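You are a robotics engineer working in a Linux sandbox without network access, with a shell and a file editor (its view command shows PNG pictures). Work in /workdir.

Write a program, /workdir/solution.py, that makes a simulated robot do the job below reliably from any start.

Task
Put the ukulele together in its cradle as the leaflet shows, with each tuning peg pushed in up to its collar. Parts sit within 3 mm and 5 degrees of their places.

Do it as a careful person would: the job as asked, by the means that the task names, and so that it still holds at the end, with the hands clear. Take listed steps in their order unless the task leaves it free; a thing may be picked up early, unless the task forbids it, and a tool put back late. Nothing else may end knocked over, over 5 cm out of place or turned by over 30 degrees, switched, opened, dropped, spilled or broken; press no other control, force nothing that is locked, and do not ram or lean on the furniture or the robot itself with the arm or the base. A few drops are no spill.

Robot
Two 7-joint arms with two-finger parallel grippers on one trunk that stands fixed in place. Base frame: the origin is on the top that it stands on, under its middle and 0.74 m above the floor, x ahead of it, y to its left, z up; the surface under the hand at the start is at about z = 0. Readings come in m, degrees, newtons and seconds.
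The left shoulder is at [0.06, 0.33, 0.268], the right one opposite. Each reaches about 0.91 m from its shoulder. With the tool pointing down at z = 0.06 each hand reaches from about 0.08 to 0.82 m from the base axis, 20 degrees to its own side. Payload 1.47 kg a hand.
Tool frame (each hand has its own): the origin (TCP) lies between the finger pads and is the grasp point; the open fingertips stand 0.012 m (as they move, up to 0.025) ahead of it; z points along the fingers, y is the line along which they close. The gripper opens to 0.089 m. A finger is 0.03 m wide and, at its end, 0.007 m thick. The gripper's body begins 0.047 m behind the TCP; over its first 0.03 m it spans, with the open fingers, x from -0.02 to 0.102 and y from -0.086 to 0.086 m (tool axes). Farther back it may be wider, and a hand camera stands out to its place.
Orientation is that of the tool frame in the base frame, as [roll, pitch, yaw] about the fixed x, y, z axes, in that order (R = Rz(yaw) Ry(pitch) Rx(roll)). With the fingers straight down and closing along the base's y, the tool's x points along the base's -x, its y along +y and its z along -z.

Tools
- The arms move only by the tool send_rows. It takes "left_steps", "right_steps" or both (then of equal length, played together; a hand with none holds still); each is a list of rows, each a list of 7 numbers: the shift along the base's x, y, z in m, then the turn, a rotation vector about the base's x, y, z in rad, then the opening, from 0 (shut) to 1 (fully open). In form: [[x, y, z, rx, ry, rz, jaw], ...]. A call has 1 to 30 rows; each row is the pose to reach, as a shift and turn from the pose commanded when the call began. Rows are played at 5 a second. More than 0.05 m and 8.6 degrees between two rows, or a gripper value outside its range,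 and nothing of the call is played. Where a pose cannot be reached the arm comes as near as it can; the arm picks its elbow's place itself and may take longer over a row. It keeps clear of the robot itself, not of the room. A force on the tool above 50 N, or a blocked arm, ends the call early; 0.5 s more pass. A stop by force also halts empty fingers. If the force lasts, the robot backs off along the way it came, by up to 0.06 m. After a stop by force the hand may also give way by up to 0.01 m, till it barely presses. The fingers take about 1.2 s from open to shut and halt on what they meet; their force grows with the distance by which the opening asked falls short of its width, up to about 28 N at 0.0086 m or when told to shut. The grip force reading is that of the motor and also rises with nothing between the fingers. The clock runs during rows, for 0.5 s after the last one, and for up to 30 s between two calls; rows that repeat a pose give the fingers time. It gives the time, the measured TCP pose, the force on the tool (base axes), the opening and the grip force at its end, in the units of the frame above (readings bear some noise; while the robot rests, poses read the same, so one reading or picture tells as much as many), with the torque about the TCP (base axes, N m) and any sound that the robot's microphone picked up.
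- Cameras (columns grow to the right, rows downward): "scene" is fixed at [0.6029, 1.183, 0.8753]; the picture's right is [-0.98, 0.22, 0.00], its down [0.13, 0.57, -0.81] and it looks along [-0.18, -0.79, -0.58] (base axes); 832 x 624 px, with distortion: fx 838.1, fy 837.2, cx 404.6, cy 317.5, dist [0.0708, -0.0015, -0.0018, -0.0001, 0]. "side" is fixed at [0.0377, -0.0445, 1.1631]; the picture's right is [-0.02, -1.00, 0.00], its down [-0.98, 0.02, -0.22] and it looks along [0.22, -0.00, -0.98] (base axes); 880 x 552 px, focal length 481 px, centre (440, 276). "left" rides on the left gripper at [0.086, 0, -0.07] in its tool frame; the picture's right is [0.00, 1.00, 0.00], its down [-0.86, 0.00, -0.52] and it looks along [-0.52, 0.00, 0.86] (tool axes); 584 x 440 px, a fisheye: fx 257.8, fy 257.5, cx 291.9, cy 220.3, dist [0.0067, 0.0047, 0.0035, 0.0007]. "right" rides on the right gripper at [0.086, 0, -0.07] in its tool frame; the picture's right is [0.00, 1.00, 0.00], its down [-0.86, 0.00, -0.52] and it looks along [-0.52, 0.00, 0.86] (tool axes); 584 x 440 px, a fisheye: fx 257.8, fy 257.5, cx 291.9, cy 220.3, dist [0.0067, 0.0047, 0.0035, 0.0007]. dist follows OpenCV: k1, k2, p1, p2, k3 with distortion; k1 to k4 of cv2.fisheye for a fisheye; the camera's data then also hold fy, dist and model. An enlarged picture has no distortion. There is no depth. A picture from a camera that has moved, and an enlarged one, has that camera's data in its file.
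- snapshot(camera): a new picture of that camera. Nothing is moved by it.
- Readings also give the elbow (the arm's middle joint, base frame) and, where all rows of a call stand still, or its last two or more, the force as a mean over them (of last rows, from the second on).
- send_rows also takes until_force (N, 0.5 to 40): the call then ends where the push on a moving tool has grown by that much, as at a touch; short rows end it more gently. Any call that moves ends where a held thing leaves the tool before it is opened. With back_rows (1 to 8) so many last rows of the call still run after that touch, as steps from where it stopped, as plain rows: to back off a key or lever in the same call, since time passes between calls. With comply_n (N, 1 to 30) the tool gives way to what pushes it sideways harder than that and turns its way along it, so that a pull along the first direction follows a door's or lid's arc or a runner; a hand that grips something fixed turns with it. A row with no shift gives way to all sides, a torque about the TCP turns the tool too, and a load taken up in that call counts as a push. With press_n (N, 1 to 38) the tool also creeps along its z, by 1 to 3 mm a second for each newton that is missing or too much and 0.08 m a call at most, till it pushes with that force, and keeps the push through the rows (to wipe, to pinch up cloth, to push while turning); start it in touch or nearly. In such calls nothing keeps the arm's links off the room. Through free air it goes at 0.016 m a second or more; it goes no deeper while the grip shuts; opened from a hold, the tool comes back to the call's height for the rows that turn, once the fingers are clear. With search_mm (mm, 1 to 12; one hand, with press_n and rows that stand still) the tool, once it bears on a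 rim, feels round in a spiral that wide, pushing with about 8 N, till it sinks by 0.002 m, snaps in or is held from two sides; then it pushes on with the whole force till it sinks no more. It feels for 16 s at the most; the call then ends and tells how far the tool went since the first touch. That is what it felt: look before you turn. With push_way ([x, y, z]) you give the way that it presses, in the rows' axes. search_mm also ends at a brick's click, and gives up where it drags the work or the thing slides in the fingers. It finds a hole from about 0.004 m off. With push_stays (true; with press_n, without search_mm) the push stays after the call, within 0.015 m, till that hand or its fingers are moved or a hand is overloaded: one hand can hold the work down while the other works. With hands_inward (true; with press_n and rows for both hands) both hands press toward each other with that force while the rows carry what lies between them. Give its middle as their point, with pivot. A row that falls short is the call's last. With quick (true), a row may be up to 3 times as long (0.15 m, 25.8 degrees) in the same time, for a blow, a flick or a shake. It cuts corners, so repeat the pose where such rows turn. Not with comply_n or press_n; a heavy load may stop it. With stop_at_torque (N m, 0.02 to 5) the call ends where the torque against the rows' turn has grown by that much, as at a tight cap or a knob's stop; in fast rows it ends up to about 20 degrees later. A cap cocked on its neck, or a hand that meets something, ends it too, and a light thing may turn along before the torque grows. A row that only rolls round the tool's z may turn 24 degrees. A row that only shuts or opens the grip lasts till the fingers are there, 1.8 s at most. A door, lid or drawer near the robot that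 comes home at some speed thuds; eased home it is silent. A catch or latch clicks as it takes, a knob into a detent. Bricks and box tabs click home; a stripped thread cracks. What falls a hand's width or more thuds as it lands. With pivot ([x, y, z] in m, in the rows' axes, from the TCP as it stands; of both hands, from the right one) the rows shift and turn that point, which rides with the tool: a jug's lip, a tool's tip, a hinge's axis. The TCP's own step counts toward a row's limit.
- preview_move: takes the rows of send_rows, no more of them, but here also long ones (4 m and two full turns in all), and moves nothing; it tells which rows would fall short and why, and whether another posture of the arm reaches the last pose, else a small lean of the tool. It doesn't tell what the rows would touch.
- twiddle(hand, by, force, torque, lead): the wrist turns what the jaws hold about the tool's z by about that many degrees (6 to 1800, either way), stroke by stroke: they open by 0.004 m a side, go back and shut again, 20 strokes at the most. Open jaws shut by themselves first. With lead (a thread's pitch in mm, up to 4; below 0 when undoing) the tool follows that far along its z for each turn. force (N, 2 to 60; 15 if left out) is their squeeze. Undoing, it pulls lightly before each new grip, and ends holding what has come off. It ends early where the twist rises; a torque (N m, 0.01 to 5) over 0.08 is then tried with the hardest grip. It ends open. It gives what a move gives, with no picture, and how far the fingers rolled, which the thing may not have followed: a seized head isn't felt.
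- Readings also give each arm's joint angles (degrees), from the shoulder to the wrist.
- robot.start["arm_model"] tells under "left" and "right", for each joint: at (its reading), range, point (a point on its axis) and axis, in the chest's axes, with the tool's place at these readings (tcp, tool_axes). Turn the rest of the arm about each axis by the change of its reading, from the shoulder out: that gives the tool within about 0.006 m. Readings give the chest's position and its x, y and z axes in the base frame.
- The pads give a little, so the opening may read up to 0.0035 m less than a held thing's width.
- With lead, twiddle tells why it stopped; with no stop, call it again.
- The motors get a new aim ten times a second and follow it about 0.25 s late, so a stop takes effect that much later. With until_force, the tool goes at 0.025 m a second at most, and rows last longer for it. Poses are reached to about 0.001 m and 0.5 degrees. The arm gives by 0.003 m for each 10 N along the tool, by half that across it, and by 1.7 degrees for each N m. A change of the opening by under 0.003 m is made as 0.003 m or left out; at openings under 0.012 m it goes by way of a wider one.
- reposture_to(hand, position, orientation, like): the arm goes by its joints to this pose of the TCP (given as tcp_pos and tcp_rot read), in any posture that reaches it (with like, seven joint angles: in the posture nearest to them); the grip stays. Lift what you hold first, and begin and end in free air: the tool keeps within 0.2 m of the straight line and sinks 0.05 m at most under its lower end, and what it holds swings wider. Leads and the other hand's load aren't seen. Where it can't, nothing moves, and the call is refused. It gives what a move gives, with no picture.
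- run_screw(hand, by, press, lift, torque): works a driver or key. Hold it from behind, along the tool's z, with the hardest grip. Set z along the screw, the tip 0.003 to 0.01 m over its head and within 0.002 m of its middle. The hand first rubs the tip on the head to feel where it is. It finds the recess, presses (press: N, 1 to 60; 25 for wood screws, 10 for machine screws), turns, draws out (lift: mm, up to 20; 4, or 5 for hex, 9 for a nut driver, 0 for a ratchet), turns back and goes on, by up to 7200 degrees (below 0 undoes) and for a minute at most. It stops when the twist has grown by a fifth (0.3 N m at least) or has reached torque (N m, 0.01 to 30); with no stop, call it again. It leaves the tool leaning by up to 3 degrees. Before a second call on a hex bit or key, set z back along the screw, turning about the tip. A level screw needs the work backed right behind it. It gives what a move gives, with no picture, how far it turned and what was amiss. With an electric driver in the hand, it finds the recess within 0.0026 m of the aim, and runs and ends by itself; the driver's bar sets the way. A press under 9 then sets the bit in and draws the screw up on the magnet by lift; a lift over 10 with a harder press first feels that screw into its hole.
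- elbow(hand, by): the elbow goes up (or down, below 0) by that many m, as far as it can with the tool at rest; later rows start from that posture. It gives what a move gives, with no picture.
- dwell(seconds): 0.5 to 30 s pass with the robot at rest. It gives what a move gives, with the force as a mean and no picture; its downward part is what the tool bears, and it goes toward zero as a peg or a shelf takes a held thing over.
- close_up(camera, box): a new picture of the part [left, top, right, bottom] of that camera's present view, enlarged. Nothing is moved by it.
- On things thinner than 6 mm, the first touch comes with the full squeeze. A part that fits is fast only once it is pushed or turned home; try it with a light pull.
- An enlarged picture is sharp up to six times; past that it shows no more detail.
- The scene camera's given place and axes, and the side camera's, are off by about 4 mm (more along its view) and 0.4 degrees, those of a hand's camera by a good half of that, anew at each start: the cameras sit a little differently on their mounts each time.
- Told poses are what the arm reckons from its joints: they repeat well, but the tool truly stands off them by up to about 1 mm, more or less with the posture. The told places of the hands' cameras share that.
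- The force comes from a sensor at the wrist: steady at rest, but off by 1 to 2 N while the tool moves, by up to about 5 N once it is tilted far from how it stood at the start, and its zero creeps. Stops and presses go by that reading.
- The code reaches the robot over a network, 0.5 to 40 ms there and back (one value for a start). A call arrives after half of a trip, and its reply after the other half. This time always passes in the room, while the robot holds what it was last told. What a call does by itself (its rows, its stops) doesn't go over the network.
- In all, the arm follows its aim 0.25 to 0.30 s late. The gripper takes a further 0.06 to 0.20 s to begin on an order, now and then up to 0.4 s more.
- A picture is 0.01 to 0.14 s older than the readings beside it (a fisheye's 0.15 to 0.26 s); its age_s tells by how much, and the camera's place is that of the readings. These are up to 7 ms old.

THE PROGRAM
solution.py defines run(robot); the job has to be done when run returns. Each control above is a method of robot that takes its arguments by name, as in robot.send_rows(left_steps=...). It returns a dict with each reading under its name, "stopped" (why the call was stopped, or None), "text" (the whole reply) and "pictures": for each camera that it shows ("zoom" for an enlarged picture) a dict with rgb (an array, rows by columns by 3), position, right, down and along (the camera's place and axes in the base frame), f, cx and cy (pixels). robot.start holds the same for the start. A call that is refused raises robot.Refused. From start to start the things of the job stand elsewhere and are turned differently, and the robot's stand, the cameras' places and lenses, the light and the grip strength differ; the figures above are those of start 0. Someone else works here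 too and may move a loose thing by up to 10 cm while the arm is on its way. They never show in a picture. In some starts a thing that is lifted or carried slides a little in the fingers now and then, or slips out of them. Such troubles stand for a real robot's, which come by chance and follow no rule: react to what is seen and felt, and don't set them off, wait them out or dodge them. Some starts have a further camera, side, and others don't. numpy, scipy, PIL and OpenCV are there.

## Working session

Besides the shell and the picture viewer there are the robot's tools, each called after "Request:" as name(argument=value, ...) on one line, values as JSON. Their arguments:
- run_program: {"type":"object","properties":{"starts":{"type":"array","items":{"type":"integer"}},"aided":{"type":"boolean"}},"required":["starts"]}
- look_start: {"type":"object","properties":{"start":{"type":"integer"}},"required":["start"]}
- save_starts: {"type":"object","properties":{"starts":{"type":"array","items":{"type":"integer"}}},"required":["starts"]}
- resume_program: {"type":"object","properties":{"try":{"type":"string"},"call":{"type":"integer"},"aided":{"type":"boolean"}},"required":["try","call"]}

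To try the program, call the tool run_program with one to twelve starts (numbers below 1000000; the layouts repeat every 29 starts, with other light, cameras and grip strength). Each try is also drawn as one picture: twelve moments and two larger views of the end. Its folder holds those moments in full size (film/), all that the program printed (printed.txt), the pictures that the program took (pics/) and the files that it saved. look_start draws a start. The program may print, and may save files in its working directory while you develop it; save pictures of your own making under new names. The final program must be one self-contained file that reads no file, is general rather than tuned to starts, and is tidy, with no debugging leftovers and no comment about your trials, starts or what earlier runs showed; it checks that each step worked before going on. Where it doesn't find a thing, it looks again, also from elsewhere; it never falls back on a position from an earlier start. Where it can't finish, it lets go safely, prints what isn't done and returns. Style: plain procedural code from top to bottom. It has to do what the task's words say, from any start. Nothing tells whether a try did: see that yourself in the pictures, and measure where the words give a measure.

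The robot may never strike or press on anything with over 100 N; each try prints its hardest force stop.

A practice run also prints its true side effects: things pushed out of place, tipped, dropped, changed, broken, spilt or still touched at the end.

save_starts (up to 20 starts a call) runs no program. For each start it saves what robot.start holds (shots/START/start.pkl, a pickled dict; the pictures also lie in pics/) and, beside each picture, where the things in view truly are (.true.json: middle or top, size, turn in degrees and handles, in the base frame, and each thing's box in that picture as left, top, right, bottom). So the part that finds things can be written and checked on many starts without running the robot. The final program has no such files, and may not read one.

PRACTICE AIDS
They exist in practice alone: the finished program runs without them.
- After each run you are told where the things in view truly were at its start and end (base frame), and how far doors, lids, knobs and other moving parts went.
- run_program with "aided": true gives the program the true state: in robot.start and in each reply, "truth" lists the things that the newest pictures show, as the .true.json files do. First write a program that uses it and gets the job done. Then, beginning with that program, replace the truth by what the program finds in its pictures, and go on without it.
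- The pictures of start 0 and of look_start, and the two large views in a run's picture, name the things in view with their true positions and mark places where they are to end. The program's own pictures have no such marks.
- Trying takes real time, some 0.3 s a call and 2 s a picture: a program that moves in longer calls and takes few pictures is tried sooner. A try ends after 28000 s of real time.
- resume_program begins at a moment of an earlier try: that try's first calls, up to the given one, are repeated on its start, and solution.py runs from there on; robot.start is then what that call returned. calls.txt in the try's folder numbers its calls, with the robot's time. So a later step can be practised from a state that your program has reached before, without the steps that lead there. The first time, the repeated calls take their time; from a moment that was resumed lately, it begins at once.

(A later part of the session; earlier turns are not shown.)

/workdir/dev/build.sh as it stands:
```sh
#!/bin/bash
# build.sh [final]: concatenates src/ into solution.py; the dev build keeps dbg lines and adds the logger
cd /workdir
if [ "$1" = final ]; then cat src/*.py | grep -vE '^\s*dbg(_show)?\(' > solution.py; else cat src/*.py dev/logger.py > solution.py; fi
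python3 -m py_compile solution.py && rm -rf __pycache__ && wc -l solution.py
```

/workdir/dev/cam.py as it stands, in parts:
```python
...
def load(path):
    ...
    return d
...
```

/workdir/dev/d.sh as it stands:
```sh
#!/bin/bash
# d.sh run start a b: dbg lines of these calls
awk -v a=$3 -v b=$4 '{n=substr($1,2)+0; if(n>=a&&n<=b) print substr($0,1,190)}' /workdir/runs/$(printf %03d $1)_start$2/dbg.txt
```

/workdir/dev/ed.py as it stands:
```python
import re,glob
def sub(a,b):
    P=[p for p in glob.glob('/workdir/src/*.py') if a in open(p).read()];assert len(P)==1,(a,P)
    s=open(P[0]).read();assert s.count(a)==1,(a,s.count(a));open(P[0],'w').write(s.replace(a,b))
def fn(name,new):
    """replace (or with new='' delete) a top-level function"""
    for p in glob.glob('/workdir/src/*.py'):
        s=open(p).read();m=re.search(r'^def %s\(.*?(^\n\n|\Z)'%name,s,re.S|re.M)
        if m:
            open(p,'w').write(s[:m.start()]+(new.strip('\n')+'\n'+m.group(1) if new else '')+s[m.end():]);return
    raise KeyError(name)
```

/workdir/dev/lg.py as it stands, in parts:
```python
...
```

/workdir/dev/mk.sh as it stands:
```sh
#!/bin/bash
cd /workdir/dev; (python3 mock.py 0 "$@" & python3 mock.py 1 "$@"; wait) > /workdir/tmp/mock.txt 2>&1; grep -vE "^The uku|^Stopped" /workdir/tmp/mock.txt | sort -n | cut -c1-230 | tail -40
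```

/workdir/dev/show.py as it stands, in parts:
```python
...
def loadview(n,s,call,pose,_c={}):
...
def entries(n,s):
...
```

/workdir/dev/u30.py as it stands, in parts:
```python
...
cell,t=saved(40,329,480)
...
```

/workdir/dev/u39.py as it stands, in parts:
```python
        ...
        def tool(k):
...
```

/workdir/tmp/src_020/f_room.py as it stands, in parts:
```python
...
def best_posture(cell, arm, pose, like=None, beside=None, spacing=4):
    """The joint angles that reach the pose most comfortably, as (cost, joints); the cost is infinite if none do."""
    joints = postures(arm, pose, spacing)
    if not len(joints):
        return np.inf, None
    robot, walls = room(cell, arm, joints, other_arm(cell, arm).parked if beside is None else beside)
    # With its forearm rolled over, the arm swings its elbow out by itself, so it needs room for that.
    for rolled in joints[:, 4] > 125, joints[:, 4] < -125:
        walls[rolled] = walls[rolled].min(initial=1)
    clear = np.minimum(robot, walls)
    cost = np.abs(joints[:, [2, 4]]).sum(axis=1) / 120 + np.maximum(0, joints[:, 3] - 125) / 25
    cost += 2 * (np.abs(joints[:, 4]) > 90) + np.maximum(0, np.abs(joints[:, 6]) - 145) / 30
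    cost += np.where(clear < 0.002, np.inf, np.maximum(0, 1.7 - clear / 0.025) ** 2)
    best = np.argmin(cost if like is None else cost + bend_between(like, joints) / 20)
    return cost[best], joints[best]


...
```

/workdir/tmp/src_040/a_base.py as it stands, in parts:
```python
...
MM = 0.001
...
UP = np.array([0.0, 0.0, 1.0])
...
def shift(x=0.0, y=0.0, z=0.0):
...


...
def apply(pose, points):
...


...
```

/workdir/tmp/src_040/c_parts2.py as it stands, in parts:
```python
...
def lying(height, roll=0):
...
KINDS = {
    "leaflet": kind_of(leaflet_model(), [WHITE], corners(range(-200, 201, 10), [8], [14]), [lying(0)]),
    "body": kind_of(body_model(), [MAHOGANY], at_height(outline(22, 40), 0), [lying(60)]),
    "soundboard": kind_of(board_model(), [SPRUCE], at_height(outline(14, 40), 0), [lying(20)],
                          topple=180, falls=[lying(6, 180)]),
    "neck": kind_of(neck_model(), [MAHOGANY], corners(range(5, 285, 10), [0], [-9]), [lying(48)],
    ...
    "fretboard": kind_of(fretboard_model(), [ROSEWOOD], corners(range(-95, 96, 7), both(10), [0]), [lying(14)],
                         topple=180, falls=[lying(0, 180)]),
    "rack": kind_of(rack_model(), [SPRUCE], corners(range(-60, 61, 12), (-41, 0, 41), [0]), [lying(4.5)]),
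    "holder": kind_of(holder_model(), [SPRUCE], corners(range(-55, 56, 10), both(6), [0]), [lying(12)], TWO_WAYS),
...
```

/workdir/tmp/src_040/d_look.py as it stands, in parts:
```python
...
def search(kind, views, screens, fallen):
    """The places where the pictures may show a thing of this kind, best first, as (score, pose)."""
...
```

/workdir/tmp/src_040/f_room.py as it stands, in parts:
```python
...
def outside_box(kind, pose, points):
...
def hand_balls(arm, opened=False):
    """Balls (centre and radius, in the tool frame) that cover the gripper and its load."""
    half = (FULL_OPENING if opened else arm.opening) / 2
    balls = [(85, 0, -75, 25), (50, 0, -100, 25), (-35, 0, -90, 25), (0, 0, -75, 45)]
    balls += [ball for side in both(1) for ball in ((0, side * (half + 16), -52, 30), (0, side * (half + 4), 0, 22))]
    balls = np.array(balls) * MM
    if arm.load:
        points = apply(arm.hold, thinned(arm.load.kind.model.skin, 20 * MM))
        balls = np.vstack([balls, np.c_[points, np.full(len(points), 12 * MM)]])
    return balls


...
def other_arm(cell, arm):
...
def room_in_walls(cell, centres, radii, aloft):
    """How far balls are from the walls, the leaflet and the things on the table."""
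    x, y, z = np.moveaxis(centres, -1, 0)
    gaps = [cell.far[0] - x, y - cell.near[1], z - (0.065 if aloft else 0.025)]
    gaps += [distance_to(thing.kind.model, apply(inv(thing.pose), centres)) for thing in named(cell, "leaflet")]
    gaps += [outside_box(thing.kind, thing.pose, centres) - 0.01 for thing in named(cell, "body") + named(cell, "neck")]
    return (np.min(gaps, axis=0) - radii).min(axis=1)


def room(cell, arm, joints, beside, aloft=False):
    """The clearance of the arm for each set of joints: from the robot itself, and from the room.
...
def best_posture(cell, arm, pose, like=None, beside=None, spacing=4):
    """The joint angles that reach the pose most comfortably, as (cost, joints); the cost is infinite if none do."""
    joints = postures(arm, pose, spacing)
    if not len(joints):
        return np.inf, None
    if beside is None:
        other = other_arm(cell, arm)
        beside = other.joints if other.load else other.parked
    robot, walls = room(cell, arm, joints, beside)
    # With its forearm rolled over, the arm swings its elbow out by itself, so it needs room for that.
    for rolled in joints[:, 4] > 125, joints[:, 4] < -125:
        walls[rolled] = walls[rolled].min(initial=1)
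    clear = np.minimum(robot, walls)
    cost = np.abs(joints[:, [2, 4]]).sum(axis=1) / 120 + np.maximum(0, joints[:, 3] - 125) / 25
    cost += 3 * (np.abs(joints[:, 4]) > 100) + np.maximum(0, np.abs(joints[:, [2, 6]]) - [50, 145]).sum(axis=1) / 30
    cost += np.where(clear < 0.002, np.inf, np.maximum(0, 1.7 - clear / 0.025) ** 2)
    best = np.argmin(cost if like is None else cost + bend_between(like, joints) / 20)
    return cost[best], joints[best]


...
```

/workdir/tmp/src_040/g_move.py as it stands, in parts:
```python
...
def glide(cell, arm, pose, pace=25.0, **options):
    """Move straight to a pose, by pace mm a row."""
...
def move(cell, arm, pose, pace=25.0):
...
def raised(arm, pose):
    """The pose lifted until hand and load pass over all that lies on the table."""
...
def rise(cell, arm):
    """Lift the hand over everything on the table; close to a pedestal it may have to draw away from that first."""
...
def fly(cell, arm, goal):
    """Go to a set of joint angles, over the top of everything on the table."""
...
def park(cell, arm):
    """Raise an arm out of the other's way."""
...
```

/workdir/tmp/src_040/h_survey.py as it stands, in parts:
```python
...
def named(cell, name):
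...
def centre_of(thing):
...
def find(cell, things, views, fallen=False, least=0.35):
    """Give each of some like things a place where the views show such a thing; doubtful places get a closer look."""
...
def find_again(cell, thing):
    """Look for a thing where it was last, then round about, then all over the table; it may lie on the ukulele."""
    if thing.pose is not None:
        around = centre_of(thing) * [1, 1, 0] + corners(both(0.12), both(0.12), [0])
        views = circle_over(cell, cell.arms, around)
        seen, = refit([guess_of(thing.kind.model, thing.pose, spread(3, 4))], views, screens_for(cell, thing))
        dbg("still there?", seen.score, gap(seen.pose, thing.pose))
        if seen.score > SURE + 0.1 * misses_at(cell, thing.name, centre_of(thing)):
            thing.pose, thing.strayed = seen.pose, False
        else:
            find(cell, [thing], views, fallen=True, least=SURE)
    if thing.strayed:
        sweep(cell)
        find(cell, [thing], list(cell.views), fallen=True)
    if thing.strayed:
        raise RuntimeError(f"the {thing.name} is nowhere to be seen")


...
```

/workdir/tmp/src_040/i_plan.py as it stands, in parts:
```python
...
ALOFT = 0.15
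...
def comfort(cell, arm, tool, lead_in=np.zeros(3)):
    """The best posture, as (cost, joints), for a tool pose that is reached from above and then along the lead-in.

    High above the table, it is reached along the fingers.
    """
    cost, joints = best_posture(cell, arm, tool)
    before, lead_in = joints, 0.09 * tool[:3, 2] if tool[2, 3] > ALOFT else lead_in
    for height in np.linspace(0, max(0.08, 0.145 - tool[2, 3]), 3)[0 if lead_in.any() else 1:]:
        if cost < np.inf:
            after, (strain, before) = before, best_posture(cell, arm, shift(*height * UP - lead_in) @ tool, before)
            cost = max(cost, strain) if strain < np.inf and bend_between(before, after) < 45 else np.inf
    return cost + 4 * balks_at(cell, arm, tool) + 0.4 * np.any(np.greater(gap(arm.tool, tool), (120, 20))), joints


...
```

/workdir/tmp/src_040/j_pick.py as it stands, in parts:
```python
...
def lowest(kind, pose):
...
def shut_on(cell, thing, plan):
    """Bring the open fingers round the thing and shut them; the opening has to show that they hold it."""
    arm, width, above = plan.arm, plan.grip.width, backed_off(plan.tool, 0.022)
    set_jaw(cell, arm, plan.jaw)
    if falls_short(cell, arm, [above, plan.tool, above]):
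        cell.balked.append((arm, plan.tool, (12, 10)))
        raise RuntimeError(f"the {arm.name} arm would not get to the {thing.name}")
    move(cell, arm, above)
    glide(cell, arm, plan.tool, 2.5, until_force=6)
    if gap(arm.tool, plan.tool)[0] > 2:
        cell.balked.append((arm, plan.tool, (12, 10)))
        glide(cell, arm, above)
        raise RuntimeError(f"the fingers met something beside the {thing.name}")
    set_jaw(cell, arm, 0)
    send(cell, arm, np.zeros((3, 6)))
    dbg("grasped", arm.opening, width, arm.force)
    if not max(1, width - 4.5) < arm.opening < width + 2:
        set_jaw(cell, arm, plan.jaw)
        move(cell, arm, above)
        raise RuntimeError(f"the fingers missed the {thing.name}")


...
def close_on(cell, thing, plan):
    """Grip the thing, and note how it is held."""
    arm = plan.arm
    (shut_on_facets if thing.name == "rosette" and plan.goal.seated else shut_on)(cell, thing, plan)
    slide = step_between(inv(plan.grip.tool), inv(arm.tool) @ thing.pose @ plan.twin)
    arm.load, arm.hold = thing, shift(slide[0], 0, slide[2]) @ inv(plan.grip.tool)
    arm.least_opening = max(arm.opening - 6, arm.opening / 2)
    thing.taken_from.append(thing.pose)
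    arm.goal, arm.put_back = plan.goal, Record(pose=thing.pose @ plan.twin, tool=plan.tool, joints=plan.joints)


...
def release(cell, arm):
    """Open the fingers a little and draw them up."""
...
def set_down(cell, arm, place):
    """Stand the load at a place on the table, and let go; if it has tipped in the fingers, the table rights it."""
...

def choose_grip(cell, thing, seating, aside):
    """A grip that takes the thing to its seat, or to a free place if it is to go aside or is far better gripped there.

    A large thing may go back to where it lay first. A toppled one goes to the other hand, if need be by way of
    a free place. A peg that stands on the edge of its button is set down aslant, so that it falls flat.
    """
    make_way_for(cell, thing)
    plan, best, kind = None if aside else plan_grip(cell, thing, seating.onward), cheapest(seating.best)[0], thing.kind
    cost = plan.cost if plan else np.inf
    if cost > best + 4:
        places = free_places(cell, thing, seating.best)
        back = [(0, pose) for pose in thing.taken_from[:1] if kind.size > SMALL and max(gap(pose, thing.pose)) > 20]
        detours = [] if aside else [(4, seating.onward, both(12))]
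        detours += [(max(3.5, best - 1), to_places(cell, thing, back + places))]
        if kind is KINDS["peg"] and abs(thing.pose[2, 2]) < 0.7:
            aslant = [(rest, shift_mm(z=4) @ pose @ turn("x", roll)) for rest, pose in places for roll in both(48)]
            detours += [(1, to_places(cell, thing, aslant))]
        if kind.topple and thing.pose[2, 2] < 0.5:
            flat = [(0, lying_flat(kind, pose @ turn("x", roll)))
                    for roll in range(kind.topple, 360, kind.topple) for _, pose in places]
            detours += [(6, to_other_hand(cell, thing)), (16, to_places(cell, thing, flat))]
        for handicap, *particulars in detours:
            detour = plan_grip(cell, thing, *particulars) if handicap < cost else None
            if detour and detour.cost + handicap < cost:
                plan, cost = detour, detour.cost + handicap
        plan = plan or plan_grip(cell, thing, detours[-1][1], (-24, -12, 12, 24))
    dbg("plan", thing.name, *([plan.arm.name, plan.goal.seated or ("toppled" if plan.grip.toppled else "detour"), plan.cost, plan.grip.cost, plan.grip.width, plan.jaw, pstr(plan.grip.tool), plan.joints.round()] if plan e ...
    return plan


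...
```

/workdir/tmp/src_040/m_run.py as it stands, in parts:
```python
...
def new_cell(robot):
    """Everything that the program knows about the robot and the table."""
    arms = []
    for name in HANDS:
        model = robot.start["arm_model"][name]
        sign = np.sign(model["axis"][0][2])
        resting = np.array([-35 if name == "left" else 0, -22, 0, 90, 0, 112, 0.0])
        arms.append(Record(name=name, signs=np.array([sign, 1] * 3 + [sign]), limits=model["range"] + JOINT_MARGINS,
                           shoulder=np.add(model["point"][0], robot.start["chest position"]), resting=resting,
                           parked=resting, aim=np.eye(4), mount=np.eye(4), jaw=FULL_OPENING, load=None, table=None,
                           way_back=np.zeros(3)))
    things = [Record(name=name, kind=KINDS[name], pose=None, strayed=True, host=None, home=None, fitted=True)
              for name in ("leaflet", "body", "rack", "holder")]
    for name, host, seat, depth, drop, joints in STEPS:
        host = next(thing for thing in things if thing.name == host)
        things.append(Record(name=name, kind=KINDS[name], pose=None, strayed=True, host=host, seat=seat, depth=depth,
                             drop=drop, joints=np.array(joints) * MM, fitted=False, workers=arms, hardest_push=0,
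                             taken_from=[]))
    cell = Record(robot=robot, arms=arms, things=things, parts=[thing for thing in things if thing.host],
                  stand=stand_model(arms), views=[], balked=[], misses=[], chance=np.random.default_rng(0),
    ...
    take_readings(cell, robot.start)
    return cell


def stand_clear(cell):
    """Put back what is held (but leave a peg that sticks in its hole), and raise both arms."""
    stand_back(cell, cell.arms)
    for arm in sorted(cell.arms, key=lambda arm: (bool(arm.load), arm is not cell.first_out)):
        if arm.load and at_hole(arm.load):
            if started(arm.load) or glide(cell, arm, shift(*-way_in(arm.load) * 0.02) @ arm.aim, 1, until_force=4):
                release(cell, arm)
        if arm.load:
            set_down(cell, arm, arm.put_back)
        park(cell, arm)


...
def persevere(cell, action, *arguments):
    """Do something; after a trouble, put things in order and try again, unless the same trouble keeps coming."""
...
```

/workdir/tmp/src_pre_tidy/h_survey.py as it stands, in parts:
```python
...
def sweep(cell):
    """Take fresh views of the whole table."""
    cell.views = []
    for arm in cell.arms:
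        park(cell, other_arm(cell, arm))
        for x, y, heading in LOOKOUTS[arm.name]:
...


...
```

```bash
cd /workdir/dev; cat > e1.py <<'E'
from ed import *
sub('''    gaps += [outside_box(thing.kind, thing.pose, centres) - 0.01 for thing in named(cell, "body") + named(cell, "neck")]
''','''    gaps += [outside_box(thing.kind, thing.pose, centres) - 0.01 for thing in named(cell, "body") + named(cell, "neck")
             if all(thing is not arm.load for arm in cell.arms)]
''')
sub('''    if beside is None:
        other = other_arm(cell, arm)
        beside = other.joints if other.load else other.parked
    robot, walls = room(cell, arm, joints, beside)
''','''    robot, walls = room(cell, arm, joints, other_arm(cell, arm).parked if beside is None else beside)
''')
sub('''    High above the table, it is reached along the fingers.
    """
    cost, joints = best_posture(cell, arm, tool)
''','''    High above the table, it is reached along the fingers, beside the other hand if that holds something out.
    """
    other = other_arm(cell, arm)
    beside = other.joints if other.load and tool[2, 3] > ALOFT else other.parked
    cost, joints = best_posture(cell, arm, tool, beside=beside)
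''')
sub('''            after, (strain, before) = before, best_posture(cell, arm, shift(*height * UP - lead_in) @ tool, before)
''','''            pose = shift(*height * UP - lead_in) @ tool
            after, (strain, before) = before, best_posture(cell, arm, pose, before, beside)
''')
sub('''        if arm.load:
            set_down(cell, arm, arm.put_back)
        park(cell, arm)
''','''        if arm.load:
            arm.attempts += 1
            set_down(cell, arm, arm.put_back) if arm.attempts < 6 else let_go(cell, arm)
        park(cell, arm)
''')
sub('''def choose_grip(cell''','''def let_go(cell, arm):
    """As a last resort, lower the load from about where it is until it touches something, and open the fingers."""
    if arm.tool[2, 2] > -0.6:
        fly(cell, arm, arm.resting)
    glide(cell, arm, shift(z=-arm.tool[2, 3]) @ arm.tool, until_force=3)
    arm.load.strayed = True
    release(cell, arm)


def choose_grip(cell''')
sub('''    try:
        stand_clear(cell)
    except (RuntimeError, robot.Refused) as trouble:
        print(f"The arms could not be parked, because {trouble}.")
        for arm in cell.arms:
            with contextlib.suppress(RuntimeError, robot.Refused):
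                if arm.load:
                    glide(cell, arm, shift(z=-arm.tool[2, 3]) @ arm.tool, until_force=3)
                    release(cell, arm)
                move(cell, arm, raised(arm, arm.tool))
''','''    try:
        persevere(cell, stand_clear)
    except RuntimeError as trouble:
        print(f"The arms could not be parked, because {trouble}.")
        for arm in cell.arms:
            with contextlib.suppress(RuntimeError, robot.Refused):
                if arm.load:
                    let_go(cell, arm)
                rise(cell, arm)
''')
sub('''        move(cell, arm, above)
        raise RuntimeError(f"the fingers missed the {thing.name}")
''','''        move(cell, arm, above)
        thing.eluded += 1
        raise RuntimeError(f"the fingers missed the {thing.name}")
''')
sub('''    """Grip the thing, and note how it is held."""
    arm = plan.arm
''','''    """Grip the thing, and note how it is held; if it has eluded the fingers, it may lie lower than it seems."""
    arm = plan.arm
    deeper = shift(*plan.tool[:3, 2] * np.clip(lowest(thing.kind, thing.pose), 0, 1.2 * MM * min(thing.eluded, 2)))
    thing.pose, plan.tool = deeper @ thing.pose, deeper @ plan.tool
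''')
sub('''    arm.least_opening = max(arm.opening - 6, arm.opening / 2)
''','''    arm.least_opening, arm.attempts, thing.eluded = max(arm.opening - 6, arm.opening / 2), 0, 0
''')
sub('''                             taken_from=[]))''','''                             taken_from=[], eluded=0))''')
sub('''topple=180, falls=[lying(0, 180)]),
    "rack"''','''topple=180, falls=[lying(0, 180), lying(21, 90), lying(21, 270)]),
    "rack"''')
sub('''    if thing.pose is not None:
        around = centre_of(thing) * [1, 1, 0]''','''    views = []
    if thing.pose is not None:
        around = centre_of(thing) * [1, 1, 0]''')
sub('''        find(cell, [thing], list(cell.views), fallen=True)
''','''        find(cell, [thing], list(cell.views), fallen=True)
    if thing.strayed and views:
        find(cell, [thing], views, fallen=True)
''')
E
python3 e1.py; python3 u30.py -v 2>&1 | cut -c1-120 | head -4; cat > u31.py <<'E'
from show import *
import time
vs=[loadview(40,324,c,None) for c in (646,650,654)]
E=[e for e in entries(40,324) if e.call==666][0]
for v in vs: print(v.i,v.pose[:3,3].round(3))
t=time.time();print([(round(s,2),(apply(p,KINDS['fretboard'].middle)/MM).round().tolist(),Rotation.from_matrix(p[:3,:3]).as_euler('xyz',degrees=True).round()) for s,p in search(KINDS['fretboard'],vs,E.screens,True)[:4]],time.time()-t)
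E
python3 lg.py 40 324 640 654 | cut -c1-100 | head -0; python3 - <<'E'
import pickle
L=pickle.load(open('/workdir/runs/040_start324/log.pkl','rb'))
print([(i,L[i][0]) for i in range(640,656) if L[i][0]=='close_up'])
E
```

```text
[(np.float64(2.471010920370742), 'left'), (np.float64(2.6560628929241865), 'right')]
[243.12, -17.7, 198.95][90.09, -0.13, -0.05] [452.0, 13.6, 200.0][89.6, -0.2, -0.6] [-65.9  93.2  81.3 142.    3.8  14.5
plan neck right detour 6.72 0.98 38.32 47.32 [129.64, 0.0, 12.99][180.0, 15.0, -0.0] [32.0, 16.0, -24.0, 139.0, 87.0, 99
namespace(cost=np.float64(6.719410916961111), arm=namespace(name='right', signs=array([1., 1., 1., 1., 1., 1., 1.]), lim
[(646, 'close_up'), (650, 'close_up'), (654, 'close_up')]
```

```bash
cd /workdir/dev; python3 u31.py 2>&1 | tail -5 | cut -c1-400; ./d.sh 40 324 1252 1330 | cut -c1-160; ./d.sh 40 334 340 400 | cut -c1-160
```

```text
646 [0.463 0.14  0.329]
650 [0.591 0.215 0.33 ]
654 [0.463 0.289 0.329]
[(np.float64(0.6), [520.0, 220.0, 23.0], array([-88.,   2., -83.])), (np.float64(0.42), [520.0, 193.0, 22.0], array([ 99.,   0., -83.])), (np.float64(0.42), [544.0, 79.0, 25.0], array([-104.,   -2.,   92.])), (np.float64(0.35), [532.0, 160.0, 27.0], array([102.,  -0., -79.]))] 6.814008712768555
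[1252] resting [0.17 0.63 0.22]
[1252] closer 0.63 0.57 [521.93 219.98 21.23][-89.89 0.64 -82.99]
[1252] plan fretboard
[1264] resting [0.74 0.6 0.6 0.55]
[1264] locate fretboard 0.74 [522.01 219.93 21.5][-89.71 1.24 -82.95] moved [0.69 0.34]
[1264] plan fretboard
[1264] ways [0.4 2.24 4.7 6.13 6.81 6.85 6.32 5.54 4.5 3.19 2.1 1.06 0.14 0.12 0.33 0.73 1.43 2.17 2.37 2.19 1.57 0.76 0.36 0.17]
[1264] drag fretboard left 1.05 [-15.02 37.07 0.0] [522.36 216.74 66.79][180.0 0.0 97.05]
[1267] SAYS stopped in row 20 (left hand): touch
[1269] dragged [0.2 -2.6 2.0] [507.6 253.5 65.7][179.9 0.1 97.2]
[1283] still there? 0.28 [14.14 9.92]
[1283] found fretboard [(0.68, [513.0, 253.0, 14.0]), (0.34, [508.0, 234.0, 41.0]), (0.32, [513.0, 287.0, 8.0])]
[1283] plan fretboard left True 7.46 1.49 40.7 44.7 [5.0 0.0 19.72][180.0 0.0 180.0] [4.0 32.0 6.0 106.0 1.0 64.0 100.0]
[1289] resting [0.77 0.33]
[1289] locate fretboard 0.77 [514.45 252.47 14.15][-21.94 0.44 -88.83] moved [1.08 0.61]
[1289] plan fretboard left True 7.07 1.36 40.7 44.7 [0.0 0.0 20.4][180.0 0.0 180.0] [2.0 32.0 7.0 105.0 -0.0 65.0 100.0]
[1291] SAYS every row is in reach
[1294] SAYS stopped in row 1 (left hand): the held thing left the tool
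[1295] grasped 0.0 40.7 [0.1 -1.6 -0.2]
[1297] TROUBLE the fingers missed the fretboard @ install/install/fetch/pick_up/grasp/close_on/shut_on
[1301] plan fretboard left True 7.47 1.36 40.7 44.7 [0.0 0.0 20.4][180.0 0.0 180.0] [2.0 32.0 7.0 105.0 -0.0 65.0 100.0]
[1309] resting [0.83 0.83]
[1309] locate fretboard 0.83 [536.5 252.41 7.12][-0.0 -0.04 -100.43] moved [23.14 24.81]
[1309] plan fretboard left True 4.81 1.49 40.7 49.7 [5.0 -0.0 19.72][180.0 0.0 -0.0] [13.0 22.0 -3.0 126.0 2.0 33.0 -92.0]
[1318] resting [0.76 0.76]
[1318] locate fretboard 0.76 [535.85 253.21 7.18][0.01 0.02 -100.44] moved [1.03 0.06]
[1318] plan fretboard left True 4.23 1.49 40.7 49.7 [5.0 -0.0 19.72][180.0 0.0 -0.0] [13.0 22.0 -3.0 126.0 2.0 33.0 -92.0]
[1320] SAYS every row is in reach
[1324] grasped 41.1 40.7 [0.0 -1.1 0.0]
[1326] held 0.84 [0.29 0.69 0.1 0.29 -0.2 -0.29]
[340] SAYS every row is in reach
[344] grasped 57.7 57.8 [0.4 -0.4 -0.4]
[346] SAYS every row is in reach
[350] grasped 57.7 57.8 [0.8 -0.1 0.0]
[352] SAYS every row is in reach
[356] grasped 58.1 57.8 [0.6 -0.3 0.0]
[358] SAYS every row is in reach
[362] grasped 56.9 57.8 [0.3 -0.5 0.1]
[364] held 0.88 [-0.47 -0.6 0.7 0.06 8.93 -0.19]
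[369] sight 1 [0.79 0.25] host [-0.32 -0.02 0.98 -0.12 0.14 0.1] part [-1.49 1.63 5.8 -1.86 0.0 0.58]
[369] TROUBLE the rosette cannot be made out at its seat @ install/install/bring_to_seat/sight_seat
[373] SAYS stopped in row 20 (left hand): touch
[380] plan rosette left True 10.49 1.21 57.8 66.8 [6.45 -0.0 17.59][180.0 45.0 -0.0] [65.0 61.0 8.0 59.0 30.0 71.0 64.0]
[389] resting [0.86 0.86]
[389] locate rosette 0.86 [171.79 -329.13 10.28][-0.0 -0.03 7.82] moved [10.23 8.92]
[389] plan rosette left detour 9.32 0.85 57.8 66.8 [9.85 -0.0 14.44][180.0 15.0 -0.0] [62.0 51.0 19.0 80.0 -0.0 47.0 104.0]
[398] resting [0.86 0.86]
[398] locate rosette 0.86 [172.35 -328.69 9.96][0.03 -0.1 8.17] moved [0.78 0.36]
[398] plan rosette left detour 8.91 0.85 57.8 66.8 [9.85 -0.0 14.44][180.0 15.0 -0.0] [63.0 51.0 18.0 80.0 1.0 46.0 104.0]
[400] SAYS every row is in reach
```

```bash
cd /workdir/dev; python3 resume.py 40 329 472 1
```

```text
2602 solution.py
resume call 472 state 410
```

Request:
resume_program(try="runs/040_start329", call=472)

```text
start 329: the program ran to its end; ended at 1075 s after 132 calls; force stops 0; side effects: none; picture: runs/041_start329/film.png
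truly, at the start (base frame, m): spruce brace middle [0.171, -0.418, 0.008], turned 156.0 degrees; ukulele neck middle [0.383, 0.059, 0.021], turned 178.0 degrees; spruce soundboard middle [0.284, 0.544, 0.02], turned 144.0 degrees; rosette ring middle [0.568, -0.309, 0.006], turned 136.0 degrees; ukulele bridge middle [0.113, -0.167, 0.005], turned -146.0 degrees; fretboard middle [0.48, 0.259, 0.017], turned -90.0 degrees; white saddle middle [0.263, -0.128, 0.008], turned -131.0 degrees; black string guide middle [0.179, 0.215, 0.008], turned -124.0 degrees; tuning peg middle [0.322, -0.295, 0.011], turned -82.0 degrees; tuning peg middle [0.394, -0.282, 0.02], turned -90.0 degrees; tuning peg middle [0.314, -0.338, 0.02], turned -90.0 degrees; tuning peg middle [0.394, -0.338, 0.02], turned -90.0 degrees; leaflet middle [0.653, 0.075, 0.133], turned -90.0 degrees; ukulele body middle [0.32, 0.23, 0.034], turned -90.0 degrees
truly, at the end (base frame, m): spruce brace middle [0.321, 0.25, 0.052], turned 90.0 degrees; ukulele neck middle [0.32, -0.027, 0.044], turned -90.0 degrees; spruce soundboard middle [0.284, 0.544, 0.02], turned 144.0 degrees; rosette ring middle [0.585, -0.297, 0.006], turned 147.0 degrees; ukulele bridge middle [0.113, -0.167, 0.005], turned -146.0 degrees; fretboard middle [0.48, 0.259, 0.017], turned -90.0 degrees; white saddle middle [0.161, 0.039, 0.008], turned 0.0 degrees; black string guide middle [0.179, 0.215, 0.008], turned -124.0 degrees; tuning peg middle [0.322, -0.295, 0.011], turned -82.0 degrees; tuning peg middle [0.394, -0.282, 0.02], turned -90.0 degrees; tuning peg middle [0.314, -0.338, 0.02], turned -90.0 degrees; tuning peg middle [0.394, -0.338, 0.02], turned -90.0 degrees
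The ukulele is assembled.
```

```bash
cd /workdir/dev; ./build.sh; ./d.sh 41 329 0 200 | cut -c1-170; ./mk.sh
```

```text
2602 solution.py
[17] still there? 0.0 [0.0 0.0]
[17] found neck [(0.79, [519.0, -137.0, 24.0]), (0.49, [509.0, -236.0, 27.0]), (0.44, [515.0, -146.0, 42.0])]
[17] plan neck left toppled 9.03 0.76 56.1 65.1 [208.0 -0.0 -30.21][-0.0 0.0 0.0] [66.0 36.0 -24.0 111.0 -1.0 23.0 140.0]
[28] resting [0.44 0.3 0.35 0.34 0.34 0.3 0.72 0.4]
[28] locate neck 0.72 [526.55 -272.91 10.07][161.41 1.15 91.16] moved [2.71 0.63]
[28] plan neck left toppled 8.62 0.76 56.1 65.1 [208.0 -0.0 -30.21][-0.0 0.0 0.0] [65.0 35.0 -22.0 111.0 -1.0 22.0 140.0]
[30] SAYS every row is in reach
[34] grasped 56.0 56.1 [-0.5 0.6 0.5]
[36] held 0.76 [-0.62 0.31 2.8 0.53 0.35 -0.23]
[44] plan neck right detour 6.93 1.27 38.32 47.32 [130.22 -0.0 15.15][180.0 15.0 -0.0] [48.0 19.0 -42.0 138.0 89.0 105.0 -64.0]
[49] held 0.73 [0.54 0.88 14.47 -0.41 4.22 0.14]
[51] SAYS every row is in reach
[55] grasped 38.8 38.32 [1.3 1.8 0.2]
[66] held 0.77 [0.4 -0.38 -0.84 0.28 -0.13 -0.03]
[71] SAYS stopped in row 24 (right hand): touch
[73] plan neck right True 4.11 1.36 38.32 47.32 [130.0 0.0 17.76][180.0 0.0 -0.0] [54.0 22.0 -4.0 119.0 0.0 39.0 -128.0]
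[82] resting [0.72 0.67]
[82] locate neck 0.67 [519.23 58.0 42.33][0.06 1.03 178.5] moved [1.47 0.46]
[82] plan neck right True 4.09 1.36 38.32 47.32 [130.0 0.0 17.76][180.0 0.0 -0.0] [52.0 22.0 -2.0 119.0 -0.0 38.0 -128.0]
[84] SAYS every row is in reach
[88] grasped 38.5 38.32 [0.9 1.8 0.7]
[90] held 0.79 [0.46 1.2 -1.81 1.0 -0.43 -0.18]
[96] sight 2 [0.07 0.86] host [0.06 -0.19 -0.03 -0.01 -0.0 -0.01] part [1.15 0.79 0.11 -0.02 -0.17 -0.08]
[104] sight 4 [0.82 0.76] host [0.4 -0.5 0.07 0.1 0.06 -0.09] part [-0.04 -0.27 0.11 0.07 0.01 0.0]
[109] sight 4 [0.84 0.79] host [0.06 0.12 -0.08 0.01 -0.0 0.01] part [0.31 0.11 0.28 0.05 0.11 0.04]
[111] fed 31.55 of 36 [-0.4 -0.38 31.58 -0.16 0.05 0.24]
[115] sight 4 [0.8 0.81] host [-0.14 0.22 -0.19 0.01 -0.04 -0.01] part [-0.4 -0.02 -0.13 0.17 0.14 -0.05]
[115] seen 31.63 [-0.62 -0.61 31.63 0.0 0.23 0.19]
[116] SAYS stopped in row 28 (right hand): touch
[116] fed 0.07 of 36 [0.79 0.12 0.06 0.1 -0.17 -0.21]
[120] sight 4 [0.82 0.83] host [0.17 0.2 -0.05 -0.03 0.01 0.02] part [-0.13 -0.2 0.18 -0.1 -0.17 -0.0]
[120] seen 0.29 [0.48 -0.3 0.28 0.04 -0.35 -0.22]
[126] sight 4 [0.79 0.83] host [0.3 0.11 -0.15 -0.0 0.01 0.03] part [0.1 0.1 -0.64 -0.17 0.31 0.07]
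[126] RESULT neck -0.23 [0.32 0.27 -0.21 0.04 -0.13 -0.17]
[132] real 210.13 cpu 45.57 MB 549
Still running in the background as job /tmp/bash_jobs.1000/7889ebb687b9 (pid 7455).
```

```bash
cd /workdir; cat src/k_fit.py
```

```text
# ---------------------------------------------------------------- fitting a part

SEATED = 1.5
SLIDING = "string guide", "peg"
HEADSTOCK_WIDTH = 56.1
STAND_OFF = 0.007
LOOSE_HOST = spread((2.5, 2.5, 0.7), (0.2, 0.2, 0.5))
KNOWN_HOST = spread(0.2, 0.07)


def nearest_seat(thing, pose=None):
    """Of the like poses in which a part may be seated, the one that is turned least from a pose, by default its own."""
    pose = thing.pose if pose is None else pose
    return min((seat for _, seat in seats_of(thing)), key=lambda seat: gap(seat, pose)[1])


def still_out(thing):
    """How far, in mm, the part has yet to go in at the joint that lags most."""
    return np.max((apply(nearest_seat(thing), thing.joints) - apply(thing.pose, thing.joints)) @ way_in(thing)) / MM


def off_line(thing):
    """How far, in mm, the middle of a part is from the line along which it goes in."""
    return norm(np.cross(apply(nearest_seat(thing), thing.kind.middle) - centre_of(thing), way_in(thing))) / MM


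def started(thing):
    """Whether the part is in line with its seat and some way in."""
    in_line = off_line(thing) < 4 and gap(nearest_seat(thing), thing.pose)[1] < 12
    return in_line and -3 < still_out(thing) < thing.depth - 2.5


def at_hole(thing):
    """Whether the part is a peg that stands where, unless it is held, only its hole can bear it."""
    return thing.name == "peg" and off_line(thing) < 8 and abs(still_out(thing)) < thing.depth + 12


def in_slot(thing):
    """Whether the part is the string guide and stands in its slot, along which it is free to slide."""
    upright = gap(nearest_seat(thing), thing.pose)[1] < 10
    return thing.name == "string guide" and upright and off_line(thing) < 16 and abs(still_out(thing)) < SEATED


def is_home(thing):
    return started(thing) and still_out(thing) < SEATED and not (in_slot(thing) and off_line(thing) > SEATED)


def tool_at(arm, out):
    """The pose of the tool that holds its load in line with the seat, so many mm out of it."""
    return shift(*-way_in(arm.load) * out * MM) @ nearest_seat(arm.load, arm.goal.pose) @ inv(arm.hold)


def note_pose(cell, thing, pose):
    """Give a thing a new pose; the parts fitted to it go along."""
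    for part in cell.things:
        if part.host is thing and part.fitted:
            note_pose(cell, part, pose @ inv(thing.pose) @ part.pose)
    thing.pose = pose


def follow_neck(cell, peg, views):
    """Measure the neck at a peg's hole. It swings in the cradle, and one edge of its slots is much like the next."""
    neck, screens = peg.host, screens_for(cell, peg.host, peg)
    poses = [neck.pose] + [neck.host.home @ turn("z", swing) @ neck.seat for swing in np.linspace(*both(1.5), 7)]
    best = best_fit([guess_of(neck.kind.model, pose, LOOSE_HOST, pose @ peg.seat) for pose in poses], views, screens)
    dbg("neck", best.score, step_between(final_pose(peg), best.pose @ peg.seat) / spread(1, 1))
    if best.score < FAINT:
        raise RuntimeError("the headstock cannot be made out")
    note_pose(cell, neck, best.pose)


def measure_joint(cell, thing, views, guess=None):
    """Measure a part and what it goes into in the same views; gives the part's edge score.

    A host that was seen well before the part hid it keeps its place, unless another one fits clearly better.
    """
    if thing.name == "peg":
        follow_neck(cell, thing, views)
    host, joint = thing.host, shift(*apply(nearest_seat(thing), thing.joints).mean(axis=0))
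    guess = guess or guess_of(thing.kind.model, thing.pose, spread(2.5, 3))
    screens, options = screens_for(cell, thing, host), []
    for handicap, doubt in [(0, KNOWN_HOST)] * thing.host_known + [(0.08, LOOSE_HOST)]:
        seen_host, seen_part = refit([guess_of(host.kind.model, host.pose, doubt, joint), guess], views, screens)
        options.append((handicap - max(seen_host.score, SURE - 0.1), seen_host, seen_part))
        if seen_host.score > 0.7:
            break
    _, seen_host, seen_part = cheapest(options)
    dbg("sight", len(views), (*[each[1].score for each in options], seen_part.score), "host", step_between(joint, seen_host.pose @ inv(host.pose) @ joint) / spread(1, 1), "part", step_between(thing.pose, seen_part.pose) / spread(1, 1))
    dbg_show("host", views, seen_host.model, seen_host.pose, screens)
    dbg_show("part", views, seen_part.model, seen_part.pose, screens)
    if seen_host.score > FAINT:
        note_pose(cell, host, seen_host.pose)
    if seen_host.score > SURE and thing.name != "peg":
        thing.host_known = True
    if seen_part.score > FAINT:
        thing.pose = seen_part.pose
    return seen_part.score


def sight_seat(cell, arms, thing):
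    """Measure a part at its seat, from the working hand and the watching one."""
    arm, seat = arms[0], nearest_seat(thing)
    around = (thing.joints[:, None] + np.array(corners(both(30), both(30), [0])) * MM).reshape(-1, 3)
    close = np.vstack([apply(thing.pose, around), apply(seat, around)])
    whole = np.vstack([close, apply(thing.pose, thing.kind.hull)])
    subjects = [close, whole] if thing.name == "neck" else [whole]
    views = [picture(cell, each, points) for each in arms for points in subjects]
    if measure_joint(cell, thing, views, arm.load and guess_in_hand(arm)) < FAINT:
        raise RuntimeError(f"the {thing.name} cannot be made out at its seat")
    arm.hold = inv(arm.tool) @ thing.pose


def examine(cell, parts):
    """Look at some parts that ought to be at their seats from all round, and note which of them are home."""
    views = circle_over(cell, cell.arms, np.vstack([apply(part.pose, part.kind.hull) + 0.015 * np.array(corner)
                                                    for part in parts for corner in corners(both(1), both(1), [0])]))
    for part in parts:
        if part.name in SLIDING:
            slid = [guess_of(part.kind.model, part.pose @ shift_mm(x), spread(1.5, 1)) for x in range(-15, 16, 3)]
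            part.pose = best_fit(slid, views, screens_for(cell, part)).pose
        part.host_known = False
        part.strayed = measure_joint(cell, part, views) < FAINT + 0.1
        part.fitted = not part.strayed and is_home(part)
        dbg("examined", part.name, part.fitted, still_out(part), step_between(np.eye(4), inv(nearest_seat(part)) @ part.pose) / spread(1, 1))


def bring_to_seat(cell, arm):
    """Carry the load to its seat, which is measured from the side first, since the load may hide it."""
    thing = arm.load
    step_aside(cell, arm, tool_at(arm, thing.depth + 8), arm.goal.joints)
    sight_seat(cell, [arm], thing)
    move(cell, arm, raised(arm, tool_at(arm, thing.depth + 8)))


def with_watcher(cell, arm, thing, posture):
    """The working hand, and the other one if it could be brought to watch the seat."""
    points = thing.kind.model.point
    near = apply(nearest_seat(thing), thinned(points[cdist(points, thing.joints).min(axis=1) < 0.03], 0.005))
    watcher = other_arm(cell, arm)
    make_way_for(cell, thing)
    park(cell, watcher)
    return [arm, watcher] if watch(cell, watcher, near - way_in(thing) * (thing.depth + 4) * MM, posture) else [arm]


def feel_about(cell, arm, radius):
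    """Slide the load round in a spiral under a light push, so that it finds its way down."""
    turns = np.linspace(0, 6 * np.pi, 27)
    spiral = np.c_[np.cos(turns), np.sin(turns)] * np.linspace(0.3, radius, 27)[:, None] * MM
    send(cell, arm, np.pad(spiral, ((0, 3), (0, 4))), press_n=3, push_way=[0, 0, -1])


def lower_in(cell, arms, thing):
    """Lower the held part into its seat; where it catches, feel about, and failing that lift it and aim anew.

    The neck stays a little off the body till its heel has passed the rim.
    """
    arm, off = arms[0], shift(*nearest_seat(thing)[:3, 0] * 0.7 * MM * (thing.name == "neck"))
    for trial in range(5):
        for out in 12, 4:
            move(cell, arm, off @ tool_at(arm, thing.depth + out), 5)
            sight_seat(cell, arms, thing)
        glide(cell, arm, off @ tool_at(arm, thing.depth + 2), 1)
        for out, enough in (thing.depth - 4.5, thing.depth - 2.3), (-3, SEATED):
            glide(cell, arm, tool_at(arm, out), 0.7, until_force=3 + trial)
            dbg("fed", still_out(thing), "of", thing.depth, step_between(nearest_seat(thing), thing.pose) / spread(1, 1))
            if still_out(thing) > enough:
                feel_about(cell, arm, 1.2 + 0.3 * trial)
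                dbg("felt", still_out(thing), arm.force)
            sight_seat(cell, arms, thing)
            dbg("seen", still_out(thing), step_between(nearest_seat(thing), thing.pose) / spread(1, 1))
            if still_out(thing) > enough:
                break
        else:
            return
        glide(cell, arm, shift_mm(z=thing.depth + 6 - still_out(thing)) @ arm.aim, 2)
    raise RuntimeError(f"the {thing.name} does not go in")


def centre_over(cell, arms, thing):
    """Hold a loose-fitting part in the mouth of its hole, clear of the wall all round, to let it sink in by itself."""
    arm = arms[0]
    for out in thing.depth + 12, thing.depth + 4:
        move(cell, arm, tool_at(arm, out), 5)
        sight_seat(cell, arms, thing)
    unloaded = arm.force[2]
    glide(cell, arm, tool_at(arm, thing.drop), 0.7, until_force=3)
    sight_seat(cell, arms, thing)
    for nudge in range(30):
        if off_line(thing) < 0.1 + 0.006 * nudge:
            break
        step = 0.4 * step_between(arm.tool, tool_at(arm, thing.drop)) + cell.chance.normal(0, spread(0.08, 0.04))
        step[2] += 0.3 * MM * beyond(arm.force[2] - unloaded, 1.5)
        send(cell, arm, [step, step])
    dbg("centred", nudge, step_between(nearest_seat(thing), thing.pose) / spread(1, 1))
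    if off_line(thing) > 1 or still_out(thing) > thing.depth - 0.5:
        raise RuntimeError(f"the {thing.name} does not go in")


def square_up(cell, guide, place):
    """Slide the string guide, and the fretboard beside it, to a place, by closing the fingers almost to its length."""
    opening = np.ptp(guide.kind.hull[:, 0]) / MM + 1
    tools = [place @ turn("z", side) @ shift_mm(z=fingertip(opening) - 8.3) @ POINTING_DOWN for side in both(90)]
    make_way_for(cell, guide)
    _, joints, arm, tool = cheapest((*comfort(cell, arm, tool), arm, tool) for arm in cell.arms for tool in tools)
    park(cell, other_arm(cell, arm))
    set_jaw(cell, arm, opening + 2 * gap(guide.pose, place)[0] + 16)
    travel(cell, arm, shift(z=0.02) @ tool, joints)
    glide(cell, arm, tool, 2, until_force=4)
    if gap(arm.tool, tool)[0] < 3:
        set_jaw(cell, arm, opening)
        set_jaw(cell, arm, opening + 14)
        note_pose(cell, guide.host, shift(*(place - nearest_seat(guide))[:3, 3]) @ guide.host.pose)
        guide.pose = nearest_seat(guide)
    move(cell, arm, shift(z=0.03) @ tool)


def straighten(cell, guide):
    """Pushing the pegs in swings the neck in the cradle and lets the string guide walk; bring both back in line."""
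    examine(cell, [guide])
    seat = nearest_seat(guide)
    if in_slot(guide) and not guide.strayed:
        square_up(cell, guide, seat @ shift((inv(seat) @ final_pose(guide))[0, 3]))


# ---------------------------------------------------------------- the pegs

@functools.lru_cache(maxsize=None)
def stances(flat):
    """Poses of the tool, as (handicap, pose), whose shut fingers stand against the y-z plane from the side of +x.

    Against a flat face, a corner of the fingertips will do too.
    """
    options = []
    for heading, along, outward in itertools.product((0, 90, 180, 270), range(-60, 61, 15), (0, 16)):
        axes = turn("y", outward) @ turn("x", along) @ turn("z", heading) @ POINTING_DOWN @ shift_mm(z=8 - fingertip(0))
        fingers = apply(axes, gripper_model(0).skin) / MM
        options.append((abs(along) / 40 + outward / 14, shift_mm(-fingers[np.abs(fingers[:, 2]) < 5, 0].min()) @ axes))
        if flat:
            axes = turn("y", 16) @ axes @ turn("z", 45)
            corner = cheapest(apply(axes, np.multiply(corners(both(15), both(7), [fingertip(0)]), MM)))
            options.append((abs(along) / 40 + 1.5, shift(*-corner - 2 * MM * UP) @ axes))
    return by_cost(options)


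def stance(cell, arm, faces, beside, obstacles):
    """The best way to stand shut fingers against one of some faces, each given by a frame whose x points out of it.

    beside lists postures of the other arm. Gives (cost, joints above the place, face, tool pose).
    """
    best = np.inf, None, None, None
    for face, (handicap, against) in itertools.product(faces, stances(len(faces) > 1)):
        pose, near = face @ against, face @ shift(STAND_OFF) @ against
        cost = handicap + 2 * (face is not faces[0]) + 0.7 * (gap(arm.tool, pose)[1] > 5)
        cost += 4 * balks_at(cell, arm, pose)
        strain, joints = best_posture(cell, arm, pose, beside=beside) if cost < best[0] else (np.inf, None)
        if cost + strain < best[0]:
            cost += crowding(cell, obstacles, shift(z=-0.004) @ near, 0, 0)
            above, lifted = best_posture(cell, arm, shift(z=0.07) @ near, joints, beside)
            if cost + max(strain, above) < best[0] and bend_between(joints, lifted) < 45:
                best = cost + max(strain, above), lifted, face, pose
    return best


def stand_back(cell, arms):
    """Take the hands off the faces that they stand against, so that they do not drag the neck along as they leave."""
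    steps = [np.outer(np.minimum(np.arange(1, 8) / 5, 1), np.r_[arm.way_back, 0, 0, 0]) for arm in arms]
    for arm in arms:
        arm.way_back = np.zeros(3)
    if np.any(steps):
        send(cell, arms[0], *steps)


def stand_against(cell, arm, peg, faces, beside):
    """Stand shut fingers lightly against one of some faces; gives the pose that the tool aimed at."""
    cost, joints, face, pose = stance(cell, arm, faces, beside, obstacles_near(cell, peg, nearest_seat(peg)))
    if cost == np.inf:
        raise RuntimeError(f"the {arm.name} hand has no room at the headstock")
    dbg("stance", arm.name, cost, pstr(inv(face) @ pose), joints.round())
    near = shift(*face[:3, 0] * STAND_OFF) @ pose
    set_jaw(cell, arm, 0)
    if np.any(np.greater(gap(arm.tool, near), (6, 4))):
        travel(cell, arm, shift(z=0.02) @ near, joints)
        move(cell, arm, near, 5)
    arm.way_back = face[:3, 0] * STAND_OFF
    glide(cell, arm, pose, 1, until_force=4)
    return pose


def far_faces(cell, peg):
    """Where a peg may be backed, the neck being in line with the body: on the peg opposite, else on the headstock."""
    face = final_pose(peg) @ shift_mm(HEADSTOCK_WIDTH)
    face[2, 3] = (peg.host.pose @ peg.seat)[2, 3]
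    if any(other.fitted and other.seat[0, 3] == peg.seat[0, 3] for other in named(cell, "peg")):
        return [face @ shift(-peg.kind.hull[:, 0].min())]
    return [face @ shift_mm(y=y) for y in (0, -18, 18)]


def squeeze(cell, arms, peg, distance, most, post=None):
    """Push a peg in by a distance (mm), or till it is home, while the other hand bears the push instead of the cradle.

    The arms give way like springs, so both are steered by their readings and unwound together afterwards.
    If the backing hand has a post, the hands first carry the headstock till it stands there.
    """
    push, starts, rests = np.r_[way_in(peg), 0, 0, 0], [arm.aim for arm in arms], [arm.force for arm in arms]
    aims, yielded, out, slack, station, sliding = starts, np.zeros((2, 6)), still_out(peg), 0, 0, peg.hardest_push
    for _ in range(70):
        gone = np.array([step_between(start, arm.tool) for start, arm in zip(starts, arms)])
        felt = np.pad(np.subtract([arm.force for arm in arms], rests), ((0, 0), (0, 3)))
        closed, force, backing = (gone[0] - gone[1]) @ push / MM, -felt[0] @ push, felt[1] @ push
        slack = min(closed, 6) if min(force - 2, backing - 1) < 0 else slack
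        sliding = max(sliding, force) if closed - slack < out - 1.5 else sliding
        peg.hardest_push = max(peg.hardest_push, force)
        dbg("squeeze", closed - slack, force, backing, gone[1, :3] / MM, felt[:, 1:3].ravel())
        if closed - slack > distance or force > min(most, sliding + 6):
            break
        give = 0.4 * np.clip(beyond(force - backing, 0.7), *both(3.5)) * (abs(station) < 8)
        station -= give
        yielded = np.clip(yielded + 0.2 * MM * beyond(felt - np.outer(felt @ push, push), 1.2), *both(1.5 * MM))
        wanted = np.outer([closed + station, station], push * MM) + yielded
        steps = np.outer([1.4 - give, -0.4], push * MM) + 0.6 * (wanted - gone)
        aims = list(map(nudged, aims, steps))
        if send(cell, arms[0], *[np.outer([0.5, 1], step) for step in steps]):
            aims, post = [arm.tool for arm in arms], None
            break
    shares = np.minimum(np.arange(1, 13) / 10, 1)
    if post is not None:
        step = np.clip(step_between(arms[1].tool, post), *both(spread((6, 6, 0), 0)))
        aims = [nudged(aim, step) for aim in aims]
        send(cell, arms[0], np.outer(shares, step), np.outer(shares, step))
        dbg("carried", step[:2] / MM, arms[0].force, arms[1].force)
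    send(cell, arms[0], *[np.outer(shares, step_between(aim, arm.tool)) for aim, arm in zip(aims, arms)])
    dbg("unwound", arms[0].force, arms[1].force)


def start_peg(cell, arms, peg):
    """Push the held peg part of the way in; the fingers' grip is too weak for the rest."""
    arm, backer = arms
    move(cell, arm, tool_at(arm, peg.depth + 8), 8)
    stand_against(cell, backer, peg, far_faces(cell, peg), [arm.joints, arm.goal.joints])
    sight_seat(cell, arms, peg)
    first_hold = arm.hold
    for _ in range(4):
        if not started(peg):
            move(cell, arm, tool_at(arm, peg.depth + 3), 3)
            sight_seat(cell, arms, peg)
            glide(cell, arm, tool_at(arm, peg.depth), 1)
        squeeze(cell, arms, peg, 7, 25)
        sight_seat(cell, arms, peg)
        dbg("seen", still_out(peg), step_between(nearest_seat(peg), peg.pose) / spread(1, 1))
        if still_out(peg) < 15 or gap(first_hold, arm.hold)[0] > 3:
            break
    if not started(peg):
        raise RuntimeError("the peg does not go in")


def press_home(cell, arms, peg):
    """Push a started peg home by the end of its button, between the shut fingers of both hands.

    Before they let go, the hands bring the neck back in line with the cradle.
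    """
    (arm, backer), neck = arms, peg.host
    end = neck.pose @ peg.seat @ shift(peg.kind.hull[:, 0].min() - still_out(peg) * MM) @ turn("z", 180)
    crept = neck.pose[:3, 0] * (step_between(final_pose(neck), neck.pose)[:3] @ neck.pose[:3, 0])
    stand_back(cell, arms)
    stand_against(cell, arm, peg, [end], backer.joints)
    post = stand_against(cell, backer, peg, far_faces(cell, peg), arm.joints)
    squeeze(cell, arms, peg, still_out(peg) + 5, 40, shift(*-beyond(crept, MM)) @ post)
    note_pose(cell, neck, final_pose(neck))
    peg.pose = nearest_seat(peg)
    stand_back(cell, arms)
    for each in arms:
        move(cell, each, shift(z=0.04) @ each.tool)
```

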